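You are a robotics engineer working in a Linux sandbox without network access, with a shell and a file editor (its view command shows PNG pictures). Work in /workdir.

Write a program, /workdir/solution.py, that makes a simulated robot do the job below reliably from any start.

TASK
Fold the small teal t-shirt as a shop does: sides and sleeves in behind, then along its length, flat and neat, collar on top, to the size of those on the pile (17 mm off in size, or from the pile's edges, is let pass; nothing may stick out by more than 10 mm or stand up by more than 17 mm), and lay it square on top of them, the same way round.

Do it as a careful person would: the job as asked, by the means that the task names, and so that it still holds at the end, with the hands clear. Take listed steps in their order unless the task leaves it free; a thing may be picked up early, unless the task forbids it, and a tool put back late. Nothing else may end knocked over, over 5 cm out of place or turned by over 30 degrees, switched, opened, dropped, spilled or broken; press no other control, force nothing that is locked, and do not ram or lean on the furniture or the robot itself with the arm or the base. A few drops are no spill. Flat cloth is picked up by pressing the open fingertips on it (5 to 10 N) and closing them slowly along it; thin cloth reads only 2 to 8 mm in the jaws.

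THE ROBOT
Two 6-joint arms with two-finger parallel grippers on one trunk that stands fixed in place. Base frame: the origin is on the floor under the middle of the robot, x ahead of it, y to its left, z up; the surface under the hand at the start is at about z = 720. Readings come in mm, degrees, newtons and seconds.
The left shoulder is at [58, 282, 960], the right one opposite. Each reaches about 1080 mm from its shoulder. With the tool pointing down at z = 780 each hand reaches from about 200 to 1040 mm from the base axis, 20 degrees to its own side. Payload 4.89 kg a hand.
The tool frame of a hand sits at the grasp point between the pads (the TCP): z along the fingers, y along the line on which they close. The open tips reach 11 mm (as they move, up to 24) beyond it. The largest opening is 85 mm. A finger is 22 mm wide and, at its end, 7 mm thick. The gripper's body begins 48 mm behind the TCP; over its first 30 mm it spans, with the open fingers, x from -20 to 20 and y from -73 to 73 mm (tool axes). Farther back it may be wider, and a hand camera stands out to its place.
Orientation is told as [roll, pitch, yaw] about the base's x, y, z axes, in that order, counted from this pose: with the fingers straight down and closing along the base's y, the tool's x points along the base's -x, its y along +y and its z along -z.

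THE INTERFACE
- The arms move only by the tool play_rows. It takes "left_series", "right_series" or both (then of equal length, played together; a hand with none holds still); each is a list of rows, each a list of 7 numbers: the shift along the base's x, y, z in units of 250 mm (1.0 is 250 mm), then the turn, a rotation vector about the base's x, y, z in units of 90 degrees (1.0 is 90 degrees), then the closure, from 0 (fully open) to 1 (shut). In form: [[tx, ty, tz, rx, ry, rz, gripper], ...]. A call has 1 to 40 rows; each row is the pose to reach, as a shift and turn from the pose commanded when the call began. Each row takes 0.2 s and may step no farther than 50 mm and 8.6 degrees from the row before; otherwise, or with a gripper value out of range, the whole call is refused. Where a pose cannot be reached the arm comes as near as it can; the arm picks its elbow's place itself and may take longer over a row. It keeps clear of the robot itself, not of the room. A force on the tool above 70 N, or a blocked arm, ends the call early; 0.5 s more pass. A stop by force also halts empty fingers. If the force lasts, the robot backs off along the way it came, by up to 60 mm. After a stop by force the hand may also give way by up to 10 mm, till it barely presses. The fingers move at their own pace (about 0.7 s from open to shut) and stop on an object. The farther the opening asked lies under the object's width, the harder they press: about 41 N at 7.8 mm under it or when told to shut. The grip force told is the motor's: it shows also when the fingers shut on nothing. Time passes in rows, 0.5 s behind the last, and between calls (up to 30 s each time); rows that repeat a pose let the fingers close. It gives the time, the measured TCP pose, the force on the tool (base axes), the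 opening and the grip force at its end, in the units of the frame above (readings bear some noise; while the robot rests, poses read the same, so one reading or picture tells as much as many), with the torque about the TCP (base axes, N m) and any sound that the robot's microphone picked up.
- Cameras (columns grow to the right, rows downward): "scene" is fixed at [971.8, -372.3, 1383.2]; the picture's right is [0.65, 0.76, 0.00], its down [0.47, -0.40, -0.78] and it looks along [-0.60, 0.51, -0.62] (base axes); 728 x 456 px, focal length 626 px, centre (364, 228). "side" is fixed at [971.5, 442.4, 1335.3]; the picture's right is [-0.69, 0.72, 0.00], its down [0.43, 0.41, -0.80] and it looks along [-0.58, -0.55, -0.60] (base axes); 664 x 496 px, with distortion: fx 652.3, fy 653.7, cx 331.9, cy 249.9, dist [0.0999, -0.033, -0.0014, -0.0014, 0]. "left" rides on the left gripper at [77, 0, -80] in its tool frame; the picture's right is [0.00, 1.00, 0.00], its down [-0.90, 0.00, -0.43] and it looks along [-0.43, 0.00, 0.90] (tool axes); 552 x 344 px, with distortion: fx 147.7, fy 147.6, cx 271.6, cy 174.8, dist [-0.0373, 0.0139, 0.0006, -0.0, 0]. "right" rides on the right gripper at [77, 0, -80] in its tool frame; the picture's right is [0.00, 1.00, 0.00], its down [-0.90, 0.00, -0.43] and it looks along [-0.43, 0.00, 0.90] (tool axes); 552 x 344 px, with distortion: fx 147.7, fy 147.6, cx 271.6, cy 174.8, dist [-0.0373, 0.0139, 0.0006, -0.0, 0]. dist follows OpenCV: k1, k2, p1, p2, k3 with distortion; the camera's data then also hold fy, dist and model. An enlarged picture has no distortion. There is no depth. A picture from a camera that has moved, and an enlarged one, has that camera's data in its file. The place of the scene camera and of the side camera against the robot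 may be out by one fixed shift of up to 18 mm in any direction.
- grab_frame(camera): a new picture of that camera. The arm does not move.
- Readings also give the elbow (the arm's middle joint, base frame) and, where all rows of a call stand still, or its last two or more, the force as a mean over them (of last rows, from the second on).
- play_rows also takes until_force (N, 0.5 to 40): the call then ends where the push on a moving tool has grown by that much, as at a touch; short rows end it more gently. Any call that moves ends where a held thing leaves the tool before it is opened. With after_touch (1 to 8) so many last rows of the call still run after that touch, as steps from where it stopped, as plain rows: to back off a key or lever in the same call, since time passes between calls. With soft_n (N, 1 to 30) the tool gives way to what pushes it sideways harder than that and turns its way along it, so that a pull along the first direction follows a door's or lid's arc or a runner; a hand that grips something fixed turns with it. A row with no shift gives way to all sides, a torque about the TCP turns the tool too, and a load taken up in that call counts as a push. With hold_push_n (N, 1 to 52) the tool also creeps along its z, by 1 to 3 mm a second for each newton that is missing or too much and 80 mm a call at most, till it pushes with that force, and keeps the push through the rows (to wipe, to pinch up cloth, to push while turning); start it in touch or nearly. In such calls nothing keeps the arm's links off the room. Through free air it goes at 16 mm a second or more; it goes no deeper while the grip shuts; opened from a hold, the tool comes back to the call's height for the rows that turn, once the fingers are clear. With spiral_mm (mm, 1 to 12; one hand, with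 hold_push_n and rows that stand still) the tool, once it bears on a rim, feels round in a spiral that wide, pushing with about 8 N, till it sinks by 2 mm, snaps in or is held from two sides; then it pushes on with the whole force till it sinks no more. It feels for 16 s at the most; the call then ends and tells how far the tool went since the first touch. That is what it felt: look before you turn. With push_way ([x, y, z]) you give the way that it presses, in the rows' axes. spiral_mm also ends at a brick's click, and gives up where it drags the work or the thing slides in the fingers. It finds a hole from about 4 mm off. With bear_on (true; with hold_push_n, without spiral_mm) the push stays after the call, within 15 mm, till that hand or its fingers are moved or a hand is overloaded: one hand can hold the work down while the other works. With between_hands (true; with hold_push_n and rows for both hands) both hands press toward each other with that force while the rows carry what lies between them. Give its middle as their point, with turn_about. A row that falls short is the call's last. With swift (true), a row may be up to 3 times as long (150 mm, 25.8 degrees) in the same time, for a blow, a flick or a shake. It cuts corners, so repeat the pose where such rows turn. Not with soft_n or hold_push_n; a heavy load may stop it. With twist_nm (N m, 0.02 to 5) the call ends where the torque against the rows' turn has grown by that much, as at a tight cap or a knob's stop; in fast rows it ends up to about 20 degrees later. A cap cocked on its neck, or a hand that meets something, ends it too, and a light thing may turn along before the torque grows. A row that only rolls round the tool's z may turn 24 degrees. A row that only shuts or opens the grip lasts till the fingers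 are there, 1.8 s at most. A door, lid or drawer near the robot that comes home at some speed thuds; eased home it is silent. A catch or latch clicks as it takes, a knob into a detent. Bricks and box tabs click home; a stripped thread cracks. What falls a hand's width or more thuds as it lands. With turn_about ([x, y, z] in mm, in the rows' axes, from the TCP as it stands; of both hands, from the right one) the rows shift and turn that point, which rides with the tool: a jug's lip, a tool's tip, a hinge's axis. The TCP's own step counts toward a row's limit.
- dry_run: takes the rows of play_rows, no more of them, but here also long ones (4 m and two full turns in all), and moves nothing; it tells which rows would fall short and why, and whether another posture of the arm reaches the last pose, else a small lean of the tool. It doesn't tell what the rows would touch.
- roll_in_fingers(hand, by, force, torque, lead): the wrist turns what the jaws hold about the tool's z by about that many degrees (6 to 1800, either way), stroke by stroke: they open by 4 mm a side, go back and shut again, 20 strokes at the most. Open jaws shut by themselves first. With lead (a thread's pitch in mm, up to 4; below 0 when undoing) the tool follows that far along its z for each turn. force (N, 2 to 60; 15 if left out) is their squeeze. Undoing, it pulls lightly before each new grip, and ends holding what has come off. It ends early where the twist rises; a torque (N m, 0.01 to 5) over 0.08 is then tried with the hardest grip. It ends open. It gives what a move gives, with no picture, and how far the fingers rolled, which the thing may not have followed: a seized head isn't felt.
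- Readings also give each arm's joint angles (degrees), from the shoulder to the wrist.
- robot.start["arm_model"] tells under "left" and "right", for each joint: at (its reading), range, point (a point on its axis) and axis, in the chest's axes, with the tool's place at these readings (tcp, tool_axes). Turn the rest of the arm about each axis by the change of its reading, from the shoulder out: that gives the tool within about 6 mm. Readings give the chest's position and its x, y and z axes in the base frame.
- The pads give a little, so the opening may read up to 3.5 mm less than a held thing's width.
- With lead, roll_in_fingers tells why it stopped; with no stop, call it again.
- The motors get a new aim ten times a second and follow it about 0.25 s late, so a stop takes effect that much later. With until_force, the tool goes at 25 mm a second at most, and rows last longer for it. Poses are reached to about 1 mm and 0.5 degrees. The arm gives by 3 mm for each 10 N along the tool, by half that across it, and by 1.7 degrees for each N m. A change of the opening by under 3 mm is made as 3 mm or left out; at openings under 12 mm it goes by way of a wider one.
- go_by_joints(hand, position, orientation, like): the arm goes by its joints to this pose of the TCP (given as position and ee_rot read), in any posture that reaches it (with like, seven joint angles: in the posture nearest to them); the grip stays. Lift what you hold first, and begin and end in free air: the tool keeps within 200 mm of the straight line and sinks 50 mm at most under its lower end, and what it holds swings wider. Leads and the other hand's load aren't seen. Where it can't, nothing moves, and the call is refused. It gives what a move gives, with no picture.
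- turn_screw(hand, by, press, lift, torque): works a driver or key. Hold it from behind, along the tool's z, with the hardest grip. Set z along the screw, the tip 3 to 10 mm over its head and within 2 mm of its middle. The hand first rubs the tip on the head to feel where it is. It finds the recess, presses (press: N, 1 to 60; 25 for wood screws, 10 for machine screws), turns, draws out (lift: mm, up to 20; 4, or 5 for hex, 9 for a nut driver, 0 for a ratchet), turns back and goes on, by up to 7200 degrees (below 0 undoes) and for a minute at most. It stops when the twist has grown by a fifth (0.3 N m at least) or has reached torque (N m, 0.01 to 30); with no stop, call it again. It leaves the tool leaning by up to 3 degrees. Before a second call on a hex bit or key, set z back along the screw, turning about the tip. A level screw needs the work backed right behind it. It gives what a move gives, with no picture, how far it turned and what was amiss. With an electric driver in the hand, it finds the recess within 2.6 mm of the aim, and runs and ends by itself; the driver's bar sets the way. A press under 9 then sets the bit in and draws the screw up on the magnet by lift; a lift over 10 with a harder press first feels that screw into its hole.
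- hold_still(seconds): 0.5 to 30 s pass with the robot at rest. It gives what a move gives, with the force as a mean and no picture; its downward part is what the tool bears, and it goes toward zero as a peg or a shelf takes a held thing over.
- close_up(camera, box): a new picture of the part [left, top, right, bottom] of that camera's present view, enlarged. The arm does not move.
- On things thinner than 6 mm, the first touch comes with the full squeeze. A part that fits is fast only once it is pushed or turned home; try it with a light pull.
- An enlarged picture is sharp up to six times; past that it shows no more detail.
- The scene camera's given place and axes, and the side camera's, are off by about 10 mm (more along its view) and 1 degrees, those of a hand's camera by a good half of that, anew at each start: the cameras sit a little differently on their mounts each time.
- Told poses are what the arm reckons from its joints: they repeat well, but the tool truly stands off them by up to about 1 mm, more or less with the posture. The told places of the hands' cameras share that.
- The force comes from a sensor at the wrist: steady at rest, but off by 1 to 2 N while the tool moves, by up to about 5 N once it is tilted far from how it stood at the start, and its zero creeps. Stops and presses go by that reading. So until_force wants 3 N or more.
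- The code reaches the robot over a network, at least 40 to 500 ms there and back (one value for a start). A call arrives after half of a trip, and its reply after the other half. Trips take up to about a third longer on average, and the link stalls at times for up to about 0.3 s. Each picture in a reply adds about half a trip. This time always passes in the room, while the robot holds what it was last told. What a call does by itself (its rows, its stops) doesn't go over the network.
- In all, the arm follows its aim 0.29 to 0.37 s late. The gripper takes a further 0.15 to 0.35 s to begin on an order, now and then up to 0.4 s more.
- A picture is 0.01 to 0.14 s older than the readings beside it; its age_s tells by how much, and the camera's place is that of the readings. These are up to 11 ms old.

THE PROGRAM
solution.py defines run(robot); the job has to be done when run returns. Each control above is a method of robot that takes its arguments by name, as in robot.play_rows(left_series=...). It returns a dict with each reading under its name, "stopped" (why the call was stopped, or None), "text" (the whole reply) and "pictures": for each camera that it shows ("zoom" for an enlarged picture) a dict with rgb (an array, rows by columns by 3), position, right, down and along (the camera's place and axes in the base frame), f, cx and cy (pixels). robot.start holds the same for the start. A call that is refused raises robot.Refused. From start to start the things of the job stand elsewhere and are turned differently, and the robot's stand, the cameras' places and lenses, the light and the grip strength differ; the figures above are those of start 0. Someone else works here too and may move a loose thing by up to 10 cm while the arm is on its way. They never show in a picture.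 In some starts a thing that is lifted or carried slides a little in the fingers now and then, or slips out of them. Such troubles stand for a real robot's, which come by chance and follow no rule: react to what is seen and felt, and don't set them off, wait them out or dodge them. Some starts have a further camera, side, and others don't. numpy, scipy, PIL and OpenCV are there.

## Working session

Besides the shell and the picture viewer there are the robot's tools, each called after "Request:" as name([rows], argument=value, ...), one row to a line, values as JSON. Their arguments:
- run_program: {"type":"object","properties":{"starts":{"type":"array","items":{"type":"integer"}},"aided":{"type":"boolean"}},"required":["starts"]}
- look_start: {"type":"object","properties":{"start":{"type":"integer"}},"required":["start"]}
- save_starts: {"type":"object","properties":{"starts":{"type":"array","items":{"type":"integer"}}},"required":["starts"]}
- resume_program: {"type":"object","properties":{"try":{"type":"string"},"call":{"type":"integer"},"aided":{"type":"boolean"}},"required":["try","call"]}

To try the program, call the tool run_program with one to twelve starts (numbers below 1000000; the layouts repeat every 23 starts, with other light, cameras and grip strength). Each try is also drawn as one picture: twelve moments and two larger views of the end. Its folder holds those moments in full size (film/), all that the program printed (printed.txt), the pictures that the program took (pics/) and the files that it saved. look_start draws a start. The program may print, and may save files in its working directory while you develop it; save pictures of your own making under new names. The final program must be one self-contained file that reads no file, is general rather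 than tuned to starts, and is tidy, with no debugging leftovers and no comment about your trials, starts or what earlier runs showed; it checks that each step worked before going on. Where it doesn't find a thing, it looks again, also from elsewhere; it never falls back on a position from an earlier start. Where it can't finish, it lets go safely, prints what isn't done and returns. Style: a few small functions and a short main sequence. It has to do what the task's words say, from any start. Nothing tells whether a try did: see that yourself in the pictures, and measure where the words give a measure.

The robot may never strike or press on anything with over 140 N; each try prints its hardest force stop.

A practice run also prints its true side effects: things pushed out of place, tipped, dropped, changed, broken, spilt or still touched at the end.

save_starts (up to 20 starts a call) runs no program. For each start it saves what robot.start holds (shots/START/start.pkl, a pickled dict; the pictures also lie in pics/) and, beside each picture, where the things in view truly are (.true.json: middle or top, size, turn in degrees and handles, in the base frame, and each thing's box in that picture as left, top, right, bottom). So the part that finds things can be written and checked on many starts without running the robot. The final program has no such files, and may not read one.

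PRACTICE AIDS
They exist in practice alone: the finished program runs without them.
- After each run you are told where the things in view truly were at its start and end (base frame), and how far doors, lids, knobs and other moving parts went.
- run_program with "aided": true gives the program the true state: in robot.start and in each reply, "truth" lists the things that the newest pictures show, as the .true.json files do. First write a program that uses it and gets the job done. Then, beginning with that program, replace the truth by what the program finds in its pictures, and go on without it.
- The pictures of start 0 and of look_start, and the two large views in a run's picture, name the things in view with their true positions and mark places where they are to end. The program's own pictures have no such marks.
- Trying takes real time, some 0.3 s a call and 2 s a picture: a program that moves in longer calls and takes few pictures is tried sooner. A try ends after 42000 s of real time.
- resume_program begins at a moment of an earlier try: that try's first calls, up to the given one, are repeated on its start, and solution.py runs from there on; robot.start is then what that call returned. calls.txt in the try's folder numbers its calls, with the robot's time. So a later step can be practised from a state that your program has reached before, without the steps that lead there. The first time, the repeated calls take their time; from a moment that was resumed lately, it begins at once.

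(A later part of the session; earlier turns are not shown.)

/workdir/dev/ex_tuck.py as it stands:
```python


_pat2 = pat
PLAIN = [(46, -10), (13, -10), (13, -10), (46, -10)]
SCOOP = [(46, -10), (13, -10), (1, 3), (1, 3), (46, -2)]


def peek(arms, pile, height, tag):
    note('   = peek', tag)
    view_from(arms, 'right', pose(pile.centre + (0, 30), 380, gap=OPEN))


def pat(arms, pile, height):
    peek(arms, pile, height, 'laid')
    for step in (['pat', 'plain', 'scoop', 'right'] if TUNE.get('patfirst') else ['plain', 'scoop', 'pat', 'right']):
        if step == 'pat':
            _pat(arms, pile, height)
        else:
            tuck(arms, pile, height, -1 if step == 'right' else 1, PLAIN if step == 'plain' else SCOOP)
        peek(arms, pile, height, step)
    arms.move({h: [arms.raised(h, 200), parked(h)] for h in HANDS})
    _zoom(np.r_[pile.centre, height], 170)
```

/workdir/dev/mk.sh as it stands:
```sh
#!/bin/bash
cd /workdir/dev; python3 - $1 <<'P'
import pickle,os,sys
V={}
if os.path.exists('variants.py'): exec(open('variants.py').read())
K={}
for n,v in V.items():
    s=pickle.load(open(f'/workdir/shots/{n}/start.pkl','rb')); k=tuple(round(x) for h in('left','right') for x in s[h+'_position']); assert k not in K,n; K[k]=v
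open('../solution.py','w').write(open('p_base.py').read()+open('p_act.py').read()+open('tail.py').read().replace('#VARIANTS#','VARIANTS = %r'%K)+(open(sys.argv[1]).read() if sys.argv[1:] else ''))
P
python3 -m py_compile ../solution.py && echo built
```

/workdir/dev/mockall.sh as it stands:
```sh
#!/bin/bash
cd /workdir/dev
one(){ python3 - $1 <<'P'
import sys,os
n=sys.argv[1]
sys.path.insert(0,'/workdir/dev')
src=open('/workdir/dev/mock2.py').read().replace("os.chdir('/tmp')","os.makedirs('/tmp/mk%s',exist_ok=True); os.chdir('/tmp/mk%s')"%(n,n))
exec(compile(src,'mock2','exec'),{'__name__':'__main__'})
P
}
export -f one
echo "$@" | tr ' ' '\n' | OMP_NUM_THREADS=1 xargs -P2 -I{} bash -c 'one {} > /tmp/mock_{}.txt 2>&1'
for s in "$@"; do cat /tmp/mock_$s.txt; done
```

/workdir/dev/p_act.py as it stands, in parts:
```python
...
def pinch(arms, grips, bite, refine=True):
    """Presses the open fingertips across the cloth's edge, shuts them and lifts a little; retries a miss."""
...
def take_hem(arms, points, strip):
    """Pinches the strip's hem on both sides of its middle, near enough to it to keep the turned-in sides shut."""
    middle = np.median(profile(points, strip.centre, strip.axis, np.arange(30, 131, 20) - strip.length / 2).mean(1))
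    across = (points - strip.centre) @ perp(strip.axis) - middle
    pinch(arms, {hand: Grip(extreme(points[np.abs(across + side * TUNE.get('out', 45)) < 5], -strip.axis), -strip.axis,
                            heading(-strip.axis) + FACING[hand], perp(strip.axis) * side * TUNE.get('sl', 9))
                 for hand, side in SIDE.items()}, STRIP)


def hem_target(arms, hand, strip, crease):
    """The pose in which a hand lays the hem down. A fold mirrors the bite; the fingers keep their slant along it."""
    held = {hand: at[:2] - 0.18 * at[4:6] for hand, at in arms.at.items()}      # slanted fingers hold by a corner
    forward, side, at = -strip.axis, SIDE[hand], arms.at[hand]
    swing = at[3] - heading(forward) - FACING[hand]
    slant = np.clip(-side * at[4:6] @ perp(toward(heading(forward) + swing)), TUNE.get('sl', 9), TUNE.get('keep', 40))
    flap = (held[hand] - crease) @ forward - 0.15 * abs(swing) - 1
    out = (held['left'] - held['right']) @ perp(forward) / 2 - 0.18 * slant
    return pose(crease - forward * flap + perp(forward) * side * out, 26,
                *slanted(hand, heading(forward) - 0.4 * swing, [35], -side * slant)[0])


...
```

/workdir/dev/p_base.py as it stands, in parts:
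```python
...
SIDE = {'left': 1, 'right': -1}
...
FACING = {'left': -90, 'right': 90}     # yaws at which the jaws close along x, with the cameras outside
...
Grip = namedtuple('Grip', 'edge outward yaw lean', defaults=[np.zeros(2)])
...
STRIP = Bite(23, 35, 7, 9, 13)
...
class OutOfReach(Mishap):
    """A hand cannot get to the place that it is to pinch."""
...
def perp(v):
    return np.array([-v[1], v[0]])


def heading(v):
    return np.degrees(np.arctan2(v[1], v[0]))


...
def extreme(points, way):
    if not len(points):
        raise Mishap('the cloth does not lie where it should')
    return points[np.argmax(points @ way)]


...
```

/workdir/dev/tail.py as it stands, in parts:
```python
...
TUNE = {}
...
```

```bash
cd /workdir/dev; python3 - <<'E'
s=open('p_act.py').read()
old=s[s.index("    pinch(arms, {hand: Grip(extreme(points[np.abs(across + side"):s.index("def hem_target(")]
new='''    for out in (TUNE.get('out', 45), 46):
        with suppress(OutOfReach):
            return pinch(arms, {hand: Grip(extreme(points[np.abs(across + side * out) < 5], -strip.axis), -strip.axis,
                                           heading(-strip.axis) + FACING[hand], perp(strip.axis) * side * TUNE.get('sl', 9))
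                                for hand, side in SIDE.items()}, STRIP)
    raise OutOfReach("the hands do not reach the strip's hem")


'''
open('p_act.py','w').write(s.replace(old,new))
E
cat > variants.py <<'E'
B=dict(out=33,sl=14,sway=9); C=dict(B,keep=14); K=dict(sway=9); P=lambda v:dict(v,patfirst=1)
V={1278:B,1292:P(B),1297:B,1287:P(B),1284:B,1298:P(B),1301:P(C),1315:C,1320:P(C),1324:K,1338:P(K),1310:K}
E
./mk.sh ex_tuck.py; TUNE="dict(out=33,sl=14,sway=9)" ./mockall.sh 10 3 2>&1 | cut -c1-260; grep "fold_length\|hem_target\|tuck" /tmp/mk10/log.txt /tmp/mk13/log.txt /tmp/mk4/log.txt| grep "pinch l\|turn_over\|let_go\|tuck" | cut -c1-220
```

```text
built
== 10 t 397 calls 187 origin [430. 116.] packet [272. 272.] ['hem_place (430, 0)', 'handy 105 121 7s', 'hold l -17 3 66 lack 0; r 5 3 -66 lack 0;'] 
== 3 t 301 calls 161 origin [430.  94.] packet [229. 170.] ['hem_place (450, 0)', 'handy 0 0 0s', 'hold l -14 45 66 lack 0; r -4 45 -66 lack 0;'] 
/tmp/mk10/log.txt:123 [3s t=220.0] fold>fold_length>take_hem>pinch l[322 219 16 15 48 -7] F[0 0 np.int64(5)] w3 r[375 160 16 135 -15 5] F[0 0 np.int64(0)] w3  
/tmp/mk10/log.txt:125 [4s t=226.2] fold>fold_length>let_go l[34 -73 96 -82 30 -32] F[0 0 np.int64(0)] w28.0 r[82 -136 96 139 2 32] F[0 0 np.int64(0)] w28.0  
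/tmp/mk10/log.txt:158 [12s t=297.7] pat>tuck>approach l[250 385 300 0 34 9] F[0 0 np.int64(0)] w85.0 r[123 -164 122 99 0 0] F[0 0 np.int64(0)] w30.0  
/tmp/mk10/log.txt:159 [12s t=302.8] pat>tuck r[222 -149 122 99 0 0] F[0 0 np.int64(0)] w30.0  
/tmp/mk10/log.txt:162 [12s t=312.6] pat>tuck>approach l[250 385 300 0 34 9] F[0 0 np.int64(0)] w85.0 r[123 -164 122 99 0 0] F[0 0 np.int64(0)] w30.0  
/tmp/mk10/log.txt:163 [12s t=318.9] pat>tuck r[222 -149 130 99 0 0] F[0 0 np.int64(0)] w30.0  
/tmp/mk10/log.txt:176 [13s t=367.4] pat>tuck>approach l[250 385 300 0 34 9] F[0 0 np.int64(0)] w85.0 r[167 -442 122 99 0 0] F[0 0 np.int64(0)] w30.0  
/tmp/mk10/log.txt:177 [13s t=373.7] pat>tuck r[266 -426 130 99 0 0] F[0 0 np.int64(0)] w30.0  
/tmp/mk13/log.txt:108 [2s t=180.6] fold>fold_length>take_hem>pinch l[383 -67 16 -75 2 -46] F[0 0 np.int64(5)] w3 r[386 -115 16 45 20 44] F[0 0 np.int64(5)] w3  
/tmp/mk13/log.txt:110 [2s t=185.6] fold>fold_length>let_go l[-32 -65 96 -109 24 -45] F[0 0 np.int64(0)] w28.0 r[-27 -115 96 121 14 49] F[0 0 np.int64(0)] w28.0  
/tmp/mk13/log.txt:143 [5s t=251.7] pat>tuck>approach l[250 385 300 0 0 0] F[0 0 np.int64(0)] w85.0 r[67 -257 122 121 0 0] F[0 0 np.int64(0)] w30.0  
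/tmp/mk13/log.txt:144 [5s t=256.8] pat>tuck r[152 -205 122 121 0 0] F[0 0 np.int64(0)] w30.0  
/tmp/mk13/log.txt:147 [5s t=265.4] pat>tuck>approach l[250 385 300 0 0 0] F[0 0 np.int64(0)] w85.0 r[67 -257 122 121 0 0] F[0 0 np.int64(0)] w30.0  
/tmp/mk13/log.txt:148 [5s t=271.7] pat>tuck r[152 -205 130 121 0 0] F[0 0 np.int64(0)] w30.0  
/tmp/mk13/log.txt:161 [5s t=313.6] pat>tuck>approach l[250 385 300 0 0 -6] F[0 0 np.int64(0)] w85.0 r[211 -498 122 121 0 -6] F[0 0 np.int64(0)] w30.0  
/tmp/mk13/log.txt:162 [5s t=320.1] pat>tuck r[297 -446 130 121 0 0] F[0 0 np.int64(0)] w30.0  
/tmp/mk4/log.txt:107 [2s t=176.0] fold>fold_length>take_hem>pinch l[423 23 16 -75 2 -47] F[0 0 np.int64(5)] w3 r[424 -24 16 60 8 43] F[0 0 np.int64(5)] w3  
/tmp/mk4/log.txt:109 [2s t=180.6] fold>fold_length>let_go l[8 24 96 -109 24 -45] F[0 0 np.int64(0)] w28.0 r[10 -24 96 115 19 47] F[0 0 np.int64(0)] w28.0  
/tmp/mk4/log.txt:142 [3s t=244.3] pat>tuck>approach l[250 385 300 0 0 0] F[0 0 np.int64(0)] w85.0 r[218 -173 122 84 0 0] F[0 0 np.int64(0)] w30.0  
/tmp/mk4/log.txt:143 [3s t=249.4] pat>tuck r[318 -184 122 84 0 0] F[0 0 np.int64(0)] w30.0  
/tmp/mk4/log.txt:146 [3s t=256.4] pat>tuck>approach l[250 385 300 0 0 0] F[0 0 np.int64(0)] w85.0 r[218 -173 122 84 0 0] F[0 0 np.int64(0)] w30.0  
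/tmp/mk4/log.txt:147 [3s t=262.7] pat>tuck r[318 -184 130 84 0 0] F[0 0 np.int64(0)] w30.0  
/tmp/mk4/log.txt:160 [4s t=301.2] pat>tuck>approach l[250 385 300 0 0 0] F[0 0 np.int64(0)] w85.0 r[189 -453 122 84 0 0] F[0 0 np.int64(0)] w30.0  
/tmp/mk4/log.txt:161 [4s t=307.5] pat>tuck r[288 -463 130 84 0 0] F[0 0 np.int64(0)] w30.0  
```

```bash
cd /workdir/dev; grep -n "hem = {hand" p_act_0{28,33,34,36}.py; grep -n "fold_length.*\(touch_down\|seen\|approach\)\|= seen_closely\|= strip" ../runs/034_start1186/log.txt | tail -7 | cut -c1-250;  grep -n "fold_length>pinch l" ../runs/034_start1186/log.txt | cut -c1-250
```

```text
p_act_028.py:468:    hem = {hand: extreme(points[np.abs(across + SIDE[hand] * 52) < 5], -strip.axis) for hand in HANDS}
p_act_033.py:492:    hem = {hand: extreme(points[np.abs(across + SIDE[hand] * 52) < 5], -strip.axis) for hand in HANDS}
p_act_034.py:487:    hem = {hand: extreme(points[np.abs(across + SIDE[hand] * 45) < 5], -strip.axis) for hand in HANDS}
p_act_036.py:488:    hem = {hand: extreme(points[np.abs(across + SIDE[hand] * 45) < 5], -strip.axis) for hand in HANDS}
208:111 [3197s t=241.6] fold>fold_length>pinch>approach l[402 -58 109 -74 3 -46] F[-1.3 -2.3 -4.6] w35.6 r[403 -146 110 46 18 37] F[0.5 0.5 -1.4] w35.3  
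209:112 close_up left fold>fold_length>pinch>seen_closely
210:   = seen_closely Grip(edge=([409., -52.]), outward=([1.  , 0.01]), yaw=(-89.16110364942476), lean=([ 0.13, -9.  ]))
211:113 close_up right fold>fold_length>pinch>seen_closely
212:   = seen_closely Grip(edge=([ 404., -150.]), outward=([1.  , 0.01]), yaw=(90.83889635057524), lean=([-0.13,  9.  ]))
213:114 [3215s t=244.2] fold>fold_length>pinch>touch_down l[406 -57 3 -74 4 -46] F[-1.2 -1.9 2.8] w35.6 r[404 -147 5 46 18 37] F[1.2 -0.4 8.7] w35.6  
221:118 [3423s t=260.6] fold>fold_length>look>view_from>approach l[83 -103 300 0 0 0] F[-0.2 -0.2 -0.6] w85.3 r[250 -385 300 0 0 0] F[-0.3 0.3 -0.3] w85.3  
215:115 [3264s t=246.4] fold>fold_length>pinch l[392 -58 16 -74 3 -46] F[-1.5 -1.9 -4.7] w3.2 r[390 -146 16 46 17 37] F[-0.3 1.4 -1.5] w3.6  
```

```bash
cd /workdir/dev; sed -i 's/np.abs(across + side \* out) < 5/np.abs(across + side * out) < 2/' p_act.py; sed -i 's/out=33/out=34/' variants.py; ./mk.sh ex_tuck.py; TUNE="dict(out=34,sl=14,sway=9)" ./mockall.sh 13 4 2>&1 | cut -c1-200; grep "fold_length>take_hem>pinch l" /tmp/mk13/log.txt /tmp/mk4/log.txt | cut -c1-200
```

```text
built
== 13 t 338 calls 172 origin [430. 134.] packet [232. 170.] ['hem_place (390, -90)', 'handy 27 75 2s', 'hold l -11 45 66 lack 0; r -1 45 -66 lack 0;'] 
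   39 hang_and_lay {'pile right 6': (2, 17)}
   59 hang_and_lay {'pile right 6': (13, 17)}
   107 take_hem>pinch>touch_down {'pile right 4': (13, 3)}
   108 fold>fold_length>take_hem>pinch {'pile right 4': (11, 0)}
== 4 t 326 calls 171 origin [430. 134.] packet [232. 170.] ['hem_place (430, 0)', 'handy 0 60 1s', 'hold l -8 45 66 lack 0; r 5 45 -66 lack 0;'] 
/tmp/mk13/log.txt:108 [2s t=180.6] fold>fold_length>take_hem>pinch l[383 -63 16 -75 2 -46] F[0 0 np.int64(5)] w3 r[386 -119 16 45 19 43] F[0 0 np.int64(5)] w3  
/tmp/mk4/log.txt:107 [2s t=176.0] fold>fold_length>take_hem>pinch l[423 27 16 -75 2 -46] F[0 0 np.int64(5)] w3 r[424 -28 16 60 8 42] F[0 0 np.int64(5)] w3  
```

Request:
run_program(starts=[1278,1301,1324,1292,1315,1338,1297,1320,1287,1310,1284,1298], aided=true)

```text
start 1278: the program ran to its end; ended at 424 s after 169 calls; force stops 0; side effects: none; picture: runs/038_start1278/film.png
truly, at the start (base frame, mm): small teal t-shirt middle [784.0, 91.0, 746.0], its own corners (two of the hem, then the upper outer ends) [[801.0, 82.0, 721.0], [775.0, 144.0, 721.0], [758.0, 182.0, 725.0], [840.0, 9.0, 721.0]], the middle of its top edge [799.0, 205.0, 721.0], 24% lying open; folded t-shirt middle [807.0, -228.0, 772.0], turned -59.0 degrees; folded t-shirt middle [805.0, -233.0, 751.0], turned -58.0 degrees; folded t-shirt middle [814.0, -235.0, 730.0], turned -61.0 degrees; raised panel middle [655.0, 525.0, 729.0], turned -90.0 degrees; raised panel middle [747.0, 525.0, 729.0], turned -90.0 degrees; walnut peg middle [850.0, 474.0, 737.0], turned -90.0 degrees; walnut peg middle [850.0, 520.0, 737.0], turned -90.0 degrees
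truly, at the end (base frame, mm): small teal t-shirt middle [783.0, -224.0, 793.0], its own corners (two of the hem, then the upper outer ends) [[841.0, -128.0, 787.0], [878.0, -239.0, 785.0], [853.0, -204.0, 785.0], [848.0, -251.0, 801.0]], the middle of its top edge [882.0, -158.0, 784.0], 30% lying open; folded t-shirt middle [792.0, -225.0, 772.0], turned -61.0 degrees; folded t-shirt middle [796.0, -236.0, 751.0], turned -60.0 degrees; walnut peg middle [850.0, 566.0, 737.0], turned -90.0 degrees; walnut peg middle [850.0, 520.0, 737.0], turned -90.0 degrees; walnut peg middle [900.0, 566.0, 737.0], turned -90.0 degrees; folded t-shirt middle [805.0, -238.0, 730.0], turned -63.0 degrees; walnut peg middle [900.0, 520.0, 737.0], turned -90.0 degrees; walnut peg middle [850.0, 474.0, 737.0], turned -90.0 degrees; peg holder middle [875.0, 520.0, 729.0], turned -90.0 degrees; walnut peg middle [900.0, 474.0, 737.0], turned -90.0 degrees; raised panel middle [747.0, 525.0, 729.0], turned -90.0 degrees; raised panel middle [655.0, 525.0, 729.0], turned -90.0 degrees

start 1301: the program ran to its end; ended at 414 s after 170 calls; force stops 0; side effects: none; picture: runs/038_start1301/film.png
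truly, at the start (base frame, mm): small teal t-shirt middle [784.0, 91.0, 746.0], its own corners (two of the hem, then the upper outer ends) [[801.0, 82.0, 721.0], [775.0, 144.0, 721.0], [758.0, 182.0, 725.0], [840.0, 9.0, 721.0]], the middle of its top edge [799.0, 205.0, 721.0], 24% lying open; folded t-shirt middle [807.0, -228.0, 772.0], turned -59.0 degrees; folded t-shirt middle [805.0, -233.0, 751.0], turned -58.0 degrees; folded t-shirt middle [814.0, -235.0, 730.0], turned -61.0 degrees; raised panel middle [655.0, 525.0, 729.0], turned -90.0 degrees; raised panel middle [747.0, 525.0, 729.0], turned -90.0 degrees
truly, at the end (base frame, mm): small teal t-shirt middle [785.0, -224.0, 793.0], its own corners (two of the hem, then the upper outer ends) [[837.0, -109.0, 786.0], [882.0, -239.0, 786.0], [817.0, -154.0, 788.0], [846.0, -258.0, 800.0]], the middle of its top edge [887.0, -162.0, 784.0], 30% lying open; folded t-shirt middle [799.0, -227.0, 772.0], turned -60.0 degrees; folded t-shirt middle [801.0, -238.0, 751.0], turned -59.0 degrees; walnut peg middle [850.0, 566.0, 737.0], turned -90.0 degrees; walnut peg middle [850.0, 520.0, 737.0], turned -90.0 degrees; folded t-shirt middle [809.0, -241.0, 730.0], turned -61.0 degrees; walnut peg middle [900.0, 566.0, 737.0], turned -90.0 degrees; walnut peg middle [900.0, 520.0, 737.0], turned -90.0 degrees; walnut peg middle [850.0, 474.0, 737.0], turned -90.0 degrees; peg holder middle [875.0, 520.0, 729.0], turned -90.0 degrees; walnut peg middle [900.0, 474.0, 737.0], turned -90.0 degrees; raised panel middle [747.0, 525.0, 729.0], turned -90.0 degrees; raised panel middle [655.0, 525.0, 729.0], turned -90.0 degrees

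start 1324: the program ran to its end; ended at 406 s after 172 calls; force stops 0; side effects: none; picture: runs/038_start1324/film.png
truly, at the start (base frame, mm): small teal t-shirt middle [784.0, 91.0, 746.0], its own corners (two of the hem, then the upper outer ends) [[801.0, 82.0, 721.0], [775.0, 144.0, 721.0], [758.0, 182.0, 725.0], [840.0, 9.0, 721.0]], the middle of its top edge [799.0, 205.0, 721.0], 24% lying open; folded t-shirt middle [807.0, -228.0, 772.0], turned -59.0 degrees; folded t-shirt middle [805.0, -233.0, 751.0], turned -58.0 degrees; folded t-shirt middle [814.0, -235.0, 730.0], turned -61.0 degrees; raised panel middle [655.0, 525.0, 729.0], turned -90.0 degrees; raised panel middle [747.0, 525.0, 729.0], turned -90.0 degrees; walnut peg middle [850.0, 474.0, 737.0], turned -90.0 degrees; walnut peg middle [850.0, 520.0, 737.0], turned -90.0 degrees; walnut peg middle [850.0, 566.0, 737.0], turned -90.0 degrees; walnut peg middle [900.0, 474.0, 737.0], turned -90.0 degrees; peg holder middle [875.0, 520.0, 729.0], turned -90.0 degrees; walnut peg middle [900.0, 520.0, 737.0], turned -90.0 degrees; walnut peg middle [900.0, 566.0, 737.0], turned -90.0 degrees
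truly, at the end (base frame, mm): small teal t-shirt middle [788.0, -226.0, 793.0], its own corners (two of the hem, then the upper outer ends) [[847.0, -136.0, 787.0], [880.0, -236.0, 789.0], [870.0, -218.0, 790.0], [853.0, -257.0, 798.0]], the middle of its top edge [885.0, -158.0, 784.0], 29% lying open; folded t-shirt middle [802.0, -226.0, 772.0], turned -60.0 degrees; folded t-shirt middle [804.0, -237.0, 751.0], turned -60.0 degrees; walnut peg middle [850.0, 566.0, 737.0], turned -90.0 degrees; walnut peg middle [850.0, 520.0, 737.0], turned -90.0 degrees; walnut peg middle [900.0, 566.0, 737.0], turned -90.0 degrees; folded t-shirt middle [812.0, -239.0, 730.0], turned -62.0 degrees; walnut peg middle [900.0, 520.0, 737.0], turned -90.0 degrees; walnut peg middle [850.0, 474.0, 737.0], turned -90.0 degrees; peg holder middle [875.0, 520.0, 729.0], turned -90.0 degrees; walnut peg middle [900.0, 474.0, 737.0], turned -90.0 degrees; raised panel middle [747.0, 525.0, 729.0], turned -90.0 degrees; raised panel middle [655.0, 525.0, 729.0], turned -90.0 degrees

start 1292: the program ran to its end; ended at 416 s after 173 calls; force stops 0; side effects: none; picture: runs/038_start1292/film.png
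truly, at the start (base frame, mm): small teal t-shirt middle [733.0, -87.0, 746.0], its own corners (two of the hem, then the upper outer ends) [[749.0, -97.0, 721.0], [727.0, -34.0, 721.0], [712.0, 6.0, 725.0], [784.0, -172.0, 721.0]], the middle of its top edge [755.0, 26.0, 721.0], 24% lying open; folded t-shirt middle [757.0, -342.0, 772.0], turned -96.0 degrees; folded t-shirt middle [755.0, -346.0, 751.0], turned -95.0 degrees; raised panel middle [605.0, 375.0, 729.0], turned -90.0 degrees; raised panel middle [697.0, 375.0, 729.0], turned -90.0 degrees; walnut peg middle [800.0, 324.0, 737.0], turned -90.0 degrees; folded t-shirt middle [761.0, -354.0, 730.0], turned -97.0 degrees; walnut peg middle [800.0, 370.0, 737.0], turned -90.0 degrees; walnut peg middle [850.0, 324.0, 737.0], turned -90.0 degrees; peg holder middle [825.0, 370.0, 729.0], turned -90.0 degrees; walnut peg middle [800.0, 416.0, 737.0], turned -90.0 degrees; walnut peg middle [850.0, 370.0, 737.0], turned -90.0 degrees
truly, at the end (base frame, mm): small teal t-shirt middle [742.0, -340.0, 794.0], its own corners (two of the hem, then the upper outer ends) [[840.0, -317.0, 787.0], [813.0, -377.0, 787.0], [803.0, -283.0, 792.0], [778.0, -421.0, 798.0]], the middle of its top edge [866.0, -355.0, 783.0], 27% lying open; folded t-shirt middle [753.0, -346.0, 772.0], turned -98.0 degrees; folded t-shirt middle [751.0, -354.0, 751.0], turned -97.0 degrees; walnut peg middle [800.0, 370.0, 737.0], turned -90.0 degrees; walnut peg middle [850.0, 416.0, 737.0], turned -90.0 degrees; folded t-shirt middle [757.0, -361.0, 730.0], turned -99.0 degrees; walnut peg middle [850.0, 370.0, 737.0], turned -90.0 degrees; walnut peg middle [800.0, 324.0, 737.0], turned -90.0 degrees; peg holder middle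 [825.0, 370.0, 729.0], turned -90.0 degrees; walnut peg middle [850.0, 324.0, 737.0], turned -90.0 degrees; raised panel middle [697.0, 375.0, 729.0], turned -90.0 degrees; raised panel middle [605.0, 375.0, 729.0], turned -90.0 degrees

start 1315: the program ran to its end; ended at 380 s after 172 calls; force stops 0; side effects: none; picture: runs/038_start1315/film.png
truly, at the start (base frame, mm): small teal t-shirt middle [733.0, -87.0, 746.0], its own corners (two of the hem, then the upper outer ends) [[749.0, -97.0, 721.0], [727.0, -34.0, 721.0], [712.0, 6.0, 725.0], [784.0, -172.0, 721.0]], the middle of its top edge [755.0, 26.0, 721.0], 24% lying open; folded t-shirt middle [757.0, -342.0, 772.0], turned -96.0 degrees; folded t-shirt middle [755.0, -346.0, 751.0], turned -95.0 degrees; folded t-shirt middle [761.0, -354.0, 730.0], turned -97.0 degrees; raised panel middle [605.0, 375.0, 729.0], turned -90.0 degrees; raised panel middle [697.0, 375.0, 729.0], turned -90.0 degrees; walnut peg middle [800.0, 324.0, 737.0], turned -90.0 degrees; walnut peg middle [800.0, 370.0, 737.0], turned -90.0 degrees
truly, at the end (base frame, mm): small teal t-shirt middle [749.0, -331.0, 793.0], its own corners (two of the hem, then the upper outer ends) [[858.0, -259.0, 785.0], [836.0, -375.0, 790.0], [815.0, -356.0, 790.0], [789.0, -397.0, 797.0]], the middle of its top edge [862.0, -347.0, 784.0], 28% lying open; folded t-shirt middle [756.0, -336.0, 772.0], turned -97.0 degrees; folded t-shirt middle [754.0, -350.0, 751.0], turned -96.0 degrees; walnut peg middle [800.0, 370.0, 737.0], turned -90.0 degrees; folded t-shirt middle [759.0, -358.0, 730.0], turned -98.0 degrees; walnut peg middle [850.0, 416.0, 737.0], turned -90.0 degrees; walnut peg middle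 [850.0, 370.0, 737.0], turned -90.0 degrees; walnut peg middle [800.0, 324.0, 737.0], turned -90.0 degrees; peg holder middle [825.0, 370.0, 729.0], turned -90.0 degrees; walnut peg middle [850.0, 324.0, 737.0], turned -90.0 degrees; raised panel middle [697.0, 375.0, 729.0], turned -90.0 degrees; raised panel middle [605.0, 375.0, 729.0], turned -90.0 degrees

start 1338: the program ran to its end; ended at 395 s after 169 calls; force stops 0; side effects: none; picture: runs/038_start1338/film.png
truly, at the start (base frame, mm): small teal t-shirt middle [733.0, -87.0, 746.0], its own corners (two of the hem, then the upper outer ends) [[749.0, -97.0, 721.0], [727.0, -34.0, 721.0], [712.0, 6.0, 725.0], [784.0, -172.0, 721.0]], the middle of its top edge [755.0, 26.0, 721.0], 24% lying open; folded t-shirt middle [757.0, -342.0, 772.0], turned -96.0 degrees; folded t-shirt middle [755.0, -346.0, 751.0], turned -95.0 degrees; folded t-shirt middle [761.0, -354.0, 730.0], turned -97.0 degrees; raised panel middle [605.0, 375.0, 729.0], turned -90.0 degrees; raised panel middle [697.0, 375.0, 729.0], turned -90.0 degrees; walnut peg middle [800.0, 324.0, 737.0], turned -90.0 degrees
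truly, at the end (base frame, mm): small teal t-shirt middle [745.0, -332.0, 793.0], its own corners (two of the hem, then the upper outer ends) [[822.0, -317.0, 786.0], [828.0, -393.0, 786.0], [790.0, -295.0, 792.0], [796.0, -342.0, 805.0]], the middle of its top edge [859.0, -362.0, 784.0], 29% lying open; folded t-shirt middle [755.0, -341.0, 772.0], turned -97.0 degrees; folded t-shirt middle [753.0, -352.0, 751.0], turned -96.0 degrees; walnut peg middle [800.0, 416.0, 737.0], turned -90.0 degrees; walnut peg middle [800.0, 370.0, 737.0], turned -90.0 degrees; walnut peg middle [850.0, 416.0, 737.0], turned -90.0 degrees; folded t-shirt middle [758.0, -360.0, 730.0], turned -98.0 degrees; walnut peg middle [850.0, 370.0, 737.0], turned -90.0 degrees; walnut peg middle [800.0, 324.0, 737.0], turned -90.0 degrees; peg holder middle [825.0, 370.0, 729.0], turned -90.0 degrees; walnut peg middle [850.0, 324.0, 737.0], turned -90.0 degrees; raised panel middle [697.0, 375.0, 729.0], turned -90.0 degrees; raised panel middle [605.0, 375.0, 729.0], turned -90.0 degrees

start 1297: the program ran to its end; ended at 497 s after 176 calls; force stops 0; side effects: none; picture: runs/038_start1297/film.png
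truly, at the start (base frame, mm): small teal t-shirt middle [805.0, 252.0, 746.0], its own corners (two of the hem, then the upper outer ends) [[819.0, 239.0, 721.0], [811.0, 306.0, 721.0], [805.0, 347.0, 725.0], [836.0, 158.0, 721.0]], the middle of its top edge [851.0, 358.0, 721.0], 24% lying open; folded t-shirt middle [824.0, -130.0, 772.0], turned -79.0 degrees; raised panel middle [605.0, 625.0, 729.0], turned -90.0 degrees; folded t-shirt middle [824.0, -125.0, 751.0], turned -78.0 degrees; raised panel middle [697.0, 625.0, 729.0], turned -90.0 degrees; folded t-shirt middle [831.0, -130.0, 730.0], turned -81.0 degrees; walnut peg middle [800.0, 574.0, 737.0], turned -90.0 degrees; walnut peg middle [800.0, 620.0, 737.0], turned -90.0 degrees
truly, at the end (base frame, mm): small teal t-shirt middle [793.0, -128.0, 793.0], its own corners (two of the hem, then the upper outer ends) [[873.0, -94.0, 787.0], [890.0, -160.0, 785.0], [838.0, -70.0, 792.0], [834.0, -188.0, 798.0]], the middle of its top edge [912.0, -98.0, 784.0], 28% lying open; folded t-shirt middle [815.0, -135.0, 772.0], turned -83.0 degrees; folded t-shirt middle [819.0, -134.0, 751.0], turned -82.0 degrees; walnut peg middle [800.0, 666.0, 737.0], turned -90.0 degrees; walnut peg middle [800.0, 620.0, 737.0], turned -90.0 degrees; walnut peg middle [850.0, 666.0, 737.0], turned -90.0 degrees; folded t-shirt middle [826.0, -137.0, 730.0], turned -83.0 degrees; walnut peg middle [850.0, 620.0, 737.0], turned -90.0 degrees; walnut peg middle [800.0, 574.0, 737.0], turned -90.0 degrees; peg holder middle [825.0, 620.0, 729.0], turned -90.0 degrees; walnut peg middle [850.0, 574.0, 737.0], turned -90.0 degrees; raised panel middle [697.0, 625.0, 729.0], turned -90.0 degrees; raised panel middle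 [605.0, 625.0, 729.0], turned -90.0 degrees

start 1320: the program ran to its end; ended at 414 s after 170 calls; force stops 0; side effects: none; picture: runs/038_start1320/film.png
truly, at the start (base frame, mm): small teal t-shirt middle [805.0, 252.0, 746.0], its own corners (two of the hem, then the upper outer ends) [[819.0, 239.0, 721.0], [811.0, 306.0, 721.0], [805.0, 347.0, 725.0], [836.0, 158.0, 721.0]], the middle of its top edge [851.0, 358.0, 721.0], 24% lying open; raised panel middle [605.0, 625.0, 729.0], turned -90.0 degrees; folded t-shirt middle [824.0, -130.0, 772.0], turned -79.0 degrees; raised panel middle [697.0, 625.0, 729.0], turned -90.0 degrees; folded t-shirt middle [824.0, -125.0, 751.0], turned -78.0 degrees; folded t-shirt middle [831.0, -130.0, 730.0], turned -81.0 degrees; walnut peg middle [800.0, 574.0, 737.0], turned -90.0 degrees; walnut peg middle [800.0, 620.0, 737.0], turned -90.0 degrees; walnut peg middle [800.0, 666.0, 737.0], turned -90.0 degrees
truly, at the end (base frame, mm): small teal t-shirt middle [801.0, -126.0, 794.0], its own corners (two of the hem, then the upper outer ends) [[904.0, -66.0, 786.0], [873.0, -156.0, 786.0], [870.0, -127.0, 786.0], [850.0, -186.0, 802.0]], the middle of its top edge [921.0, -106.0, 784.0], 27% lying open; folded t-shirt middle [815.0, -131.0, 772.0], turned -84.0 degrees; folded t-shirt middle [819.0, -132.0, 751.0], turned -82.0 degrees; folded t-shirt middle [826.0, -136.0, 730.0], turned -84.0 degrees; peg holder middle [825.0, 620.0, 729.0], turned -90.0 degrees; walnut peg middle [850.0, 574.0, 737.0], turned -90.0 degrees

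start 1287: the program ran to its end; ended at 387 s after 172 calls; force stops 0; side effects: none; picture: runs/038_start1287/film.png
truly, at the start (base frame, mm): small teal t-shirt middle [692.0, -17.0, 746.0], its own corners (two of the hem, then the upper outer ends) [[708.0, -27.0, 721.0], [686.0, 36.0, 721.0], [673.0, 76.0, 725.0], [741.0, -103.0, 721.0]], the middle of its top edge [716.0, 95.0, 721.0], 24% lying open; folded t-shirt middle [683.0, -360.0, 772.0], turned -77.0 degrees; folded t-shirt middle [683.0, -356.0, 751.0], turned -76.0 degrees; folded t-shirt middle [691.0, -359.0, 730.0], turned -79.0 degrees; raised panel middle [555.0, 425.0, 729.0], turned -90.0 degrees; raised panel middle [647.0, 425.0, 729.0], turned -90.0 degrees; walnut peg middle [750.0, 374.0, 737.0], turned -90.0 degrees; walnut peg middle [750.0, 420.0, 737.0], turned -90.0 degrees; walnut peg middle [800.0, 374.0, 737.0], turned -90.0 degrees
truly, at the end (base frame, mm): small teal t-shirt middle [671.0, -349.0, 793.0], its own corners (two of the hem, then the upper outer ends) [[742.0, -269.0, 786.0], [781.0, -370.0, 788.0], [713.0, -305.0, 793.0], [733.0, -340.0, 793.0]], the middle of its top edge [786.0, -352.0, 784.0], 29% lying open; folded t-shirt middle [681.0, -357.0, 772.0], turned -77.0 degrees; folded t-shirt middle [683.0, -356.0, 751.0], turned -76.0 degrees; walnut peg middle [750.0, 420.0, 737.0], turned -90.0 degrees; walnut peg middle [750.0, 374.0, 737.0], turned -90.0 degrees; walnut peg middle [800.0, 420.0, 737.0], turned -90.0 degrees; walnut peg middle [800.0, 466.0, 737.0], turned -90.0 degrees; walnut peg middle [800.0, 374.0, 737.0], turned -90.0 degrees; folded t-shirt middle [691.0, -359.0, 730.0], turned -79.0 degrees;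 peg holder middle [775.0, 420.0, 729.0], turned -90.0 degrees; raised panel middle [647.0, 425.0, 729.0], turned -90.0 degrees; raised panel middle [555.0, 425.0, 729.0], turned -90.0 degrees

start 1310: the program ran to its end; ended at 362 s after 158 calls; force stops 0; side effects: none; picture: runs/038_start1310/film.png
truly, at the start (base frame, mm): small teal t-shirt middle [692.0, -17.0, 746.0], its own corners (two of the hem, then the upper outer ends) [[708.0, -27.0, 721.0], [686.0, 36.0, 721.0], [673.0, 76.0, 725.0], [741.0, -103.0, 721.0]], the middle of its top edge [716.0, 95.0, 721.0], 24% lying open; folded t-shirt middle [683.0, -360.0, 772.0], turned -77.0 degrees; folded t-shirt middle [683.0, -356.0, 751.0], turned -76.0 degrees; folded t-shirt middle [691.0, -359.0, 730.0], turned -79.0 degrees; walnut peg middle [750.0, 374.0, 737.0], turned -90.0 degrees; raised panel middle [647.0, 425.0, 729.0], turned -90.0 degrees; raised panel middle [555.0, 425.0, 729.0], turned -90.0 degrees; walnut peg middle [750.0, 420.0, 737.0], turned -90.0 degrees; walnut peg middle [800.0, 374.0, 737.0], turned -90.0 degrees; walnut peg middle [750.0, 466.0, 737.0], turned -90.0 degrees; walnut peg middle [800.0, 420.0, 737.0], turned -90.0 degrees; peg holder middle [775.0, 420.0, 729.0], turned -90.0 degrees; walnut peg middle [800.0, 466.0, 737.0], turned -90.0 degrees
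truly, at the end (base frame, mm): small teal t-shirt middle [671.0, -357.0, 794.0], its own corners (two of the hem, then the upper outer ends) [[754.0, -297.0, 787.0], [762.0, -362.0, 788.0], [743.0, -357.0, 793.0], [732.0, -403.0, 802.0]], the middle of its top edge [784.0, -332.0, 784.0], 27% lying open; folded t-shirt middle [683.0, -359.0, 772.0], turned -77.0 degrees; folded t-shirt middle [683.0, -356.0, 751.0], turned -76.0 degrees; walnut peg middle [750.0, 420.0, 737.0], turned -90.0 degrees; walnut peg middle [750.0, 466.0, 737.0], turned -90.0 degrees; walnut peg middle [750.0, 374.0, 737.0], turned -90.0 degrees; walnut peg middle [800.0, 420.0, 737.0], turned -90.0 degrees; walnut peg middle [800.0, 466.0, 737.0], turned -90.0 degrees; walnut peg middle [800.0, 374.0, 737.0], turned -90.0 degrees; folded t-shirt middle [691.0, -359.0, 730.0], turned -79.0 degrees; peg holder middle [775.0, 420.0, 729.0], turned -90.0 degrees; raised panel middle [647.0, 425.0, 729.0], turned -90.0 degrees; raised panel middle [555.0, 425.0, 729.0], turned -90.0 degrees

start 1284: the program ran to its end; ended at 392 s after 169 calls; force stops 0; side effects: none; picture: runs/038_start1284/film.png
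truly, at the start (base frame, mm): small teal t-shirt middle [643.0, -96.0, 746.0], its own corners (two of the hem, then the upper outer ends) [[660.0, -102.0, 721.0], [625.0, -45.0, 721.0], [603.0, -10.0, 725.0], [710.0, -168.0, 721.0]], the middle of its top edge [640.0, 19.0, 721.0], 24% lying open; walnut peg middle [700.0, 324.0, 737.0], turned -90.0 degrees; raised panel middle [597.0, 375.0, 729.0], turned -90.0 degrees; walnut peg middle [750.0, 324.0, 737.0], turned -90.0 degrees; walnut peg middle [700.0, 370.0, 737.0], turned -90.0 degrees; raised panel middle [505.0, 375.0, 729.0], turned -90.0 degrees; peg holder middle [725.0, 370.0, 729.0], turned -90.0 degrees; walnut peg middle [750.0, 370.0, 737.0], turned -90.0 degrees; walnut peg middle [700.0, 416.0, 737.0], turned -90.0 degrees; walnut peg middle [750.0, 416.0, 737.0], turned -90.0 degrees; folded t-shirt middle [757.0, -414.0, 772.0], turned -93.0 degrees; folded t-shirt middle [756.0, -416.0, 751.0], turned -92.0 degrees; folded t-shirt middle [762.0, -424.0, 730.0], turned -95.0 degrees
truly, at the end (base frame, mm): small teal t-shirt middle [740.0, -407.0, 794.0], its own corners (two of the hem, then the upper outer ends) [[850.0, -376.0, 784.0], [820.0, -459.0, 787.0], [799.0, -459.0, 792.0], [784.0, -477.0, 807.0]], the middle of its top edge [856.0, -415.0, 784.0], 26% lying open; folded t-shirt middle [753.0, -413.0, 772.0], turned -95.0 degrees; folded t-shirt middle [752.0, -422.0, 751.0], turned -94.0 degrees; walnut peg middle [700.0, 370.0, 737.0], turned -90.0 degrees; walnut peg middle [700.0, 416.0, 737.0], turned -90.0 degrees; walnut peg middle [700.0, 324.0, 737.0], turned -90.0 degrees; walnut peg middle [750.0, 370.0, 737.0], turned -90.0 degrees; walnut peg middle [750.0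, 324.0, 737.0], turned -90.0 degrees; peg holder middle [725.0, 370.0, 729.0], turned -90.0 degrees; folded t-shirt middle [757.0, -429.0, 730.0], turned -96.0 degrees; raised panel middle [597.0, 375.0, 729.0], turned -90.0 degrees; raised panel middle [505.0, 375.0, 729.0], turned -90.0 degrees

start 1298: the program ran to its end; ended at 484 s after 186 calls; force stops 0; side effects: none; picture: runs/038_start1298/film.png
truly, at the start (base frame, mm): small teal t-shirt middle [652.0, -416.0, 746.0], its own corners (two of the hem, then the upper outer ends) [[662.0, -432.0, 721.0], [669.0, -366.0, 721.0], [673.0, -324.0, 725.0], [661.0, -515.0, 721.0]], the middle of its top edge [720.0, -324.0, 721.0], 24% lying open; folded t-shirt middle [419.0, -681.0, 772.0], turned -126.0 degrees; folded t-shirt middle [423.0, -678.0, 751.0], turned -125.0 degrees; folded t-shirt middle [425.0, -686.0, 730.0], turned -128.0 degrees; raised panel middle [799.0, 14.0, 729.0], turned -135.0 degrees
truly, at the end (base frame, mm): small teal t-shirt middle [399.0, -649.0, 794.0], its own corners (two of the hem, then the upper outer ends) [[512.0, -635.0, 785.0], [417.0, -703.0, 791.0], [464.0, -670.0, 786.0], [435.0, -706.0, 789.0]], the middle of its top edge [491.0, -727.0, 781.0], 28% lying open; folded t-shirt middle [396.0, -660.0, 772.0], turned -129.0 degrees; folded t-shirt middle [396.0, -663.0, 751.0], turned -128.0 degrees; walnut peg middle [933.0, -127.0, 737.0], turned -135.0 degrees; folded t-shirt middle [397.0, -671.0, 730.0], turned -129.0 degrees; walnut peg middle [901.0, -159.0, 737.0], turned -135.0 degrees; walnut peg middle [1001.0, -130.0, 737.0], turned -135.0 degrees; walnut peg middle [969.0, -162.0, 737.0], turned -135.0 degrees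; raised panel middle [864.0, -51.0, 729.0], turned -135.0 degrees; peg holder middle [951.0, -145.0, 729.0], turned -135.0 degrees; walnut peg middle [936.0, -195.0, 737.0], turned -135.0 degrees; raised panel middle [799.0, 14.0, 729.0], turned -135.0 degrees
```

```bash
cd /workdir/dev; ls; wc -l p_base.py p_act.py; ls ../runs | tail -15
```

```text
arm.py
cal.py
cal2.py
chain.py
cmpm.py
col.pkl
col.py
cr.py
ct.py
cut.py
e1.py
e2.py
e3.py
e4.py
end.py
ev.py
ex_push.py
ex_tuck.py
exp.py
fin.py
fl.py
fl2.py
ft.py
fv.py
geo.py
gw.py
hc.py
hc2.py
hc3.py
hc4.py
hc5.py
hm.py
hp.py
hs.py
lay.py
lf.py
lg.sh
lgo.py
lib0.py
lib1.py
lib2.py
lk.py
lk2.py
lk3.py
m1.py
m2.py
m3.py
m4.py
m5.py
m6.py
m7.py
m_left0.png
m_left1.png
m_right0.png
m_right1.png
m_scene0.png
m_scene1.png
mk.py
mk.sh
mock.py
mock2.py
mockall.sh
mont.py
oh.py
ov.py
ov2.py
ov3.py
p_act.py
p_act_014.py
p_act_016.py
p_act_017.py
p_act_018.py
p_act_019.py
p_act_020.py
p_act_022.py
p_act_023.py
p_act_024.py
p_act_025.py
p_act_026.py
p_act_027.py
p_act_028.py
p_act_029.py
p_act_031.py
p_act_033.py
p_act_034.py
p_act_036.py
p_base.py
p_base_016.py
p_base_017.py
p_base_018.py
p_base_019.py
p_base_020.py
p_base_022.py
p_base_023.py
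p_base_024.py
p_base_025.py
p_base_026.py
p_base_027.py
p_base_028.py
p_base_029.py
p_base_031.py
p_base_033.py
p_base_034.py
p_base_036.py
ph.py
pk.py
pk2.py
pl.py
pm.py
po.py
pr.py
q.py
r2.py
r3.py
r4.py
r5.py
rm.py
rs.py
seq.py
seq2.py
sh.py
sk.py
sl.py
sp.py
sq.py
sq2.py
st.py
stg.py
strips.py
sv.py
sw.py
t1.py
t10.py
t2.py
t3.py
t4.py
t5.py
t6.py
t7.py
t8.py
t9.py
tail.py
tail_018.py
tail_019.py
tail_020.py
tail_022.py
tail_023.py
tail_024.py
tail_025.py
tail_026.py
tail_028.py
tail_029.py
tail_031.py
tail_033.py
tail_034.py
tb.py
tb2.py
te.py
th.py
tk.py
tops.py
tp.py
tr.py
v.png
v1.png
v2.png
variants.py
vis.py
w2.py
ww.py
x0.py
z.py
  515 p_base.py
  717 p_act.py
 1232 total
036_start321
036_start322
036_start323
038_start1278
038_start1284
038_start1287
038_start1292
038_start1297
038_start1298
038_start1301
038_start1310
038_start1315
038_start1320
038_start1324
038_start1338
```

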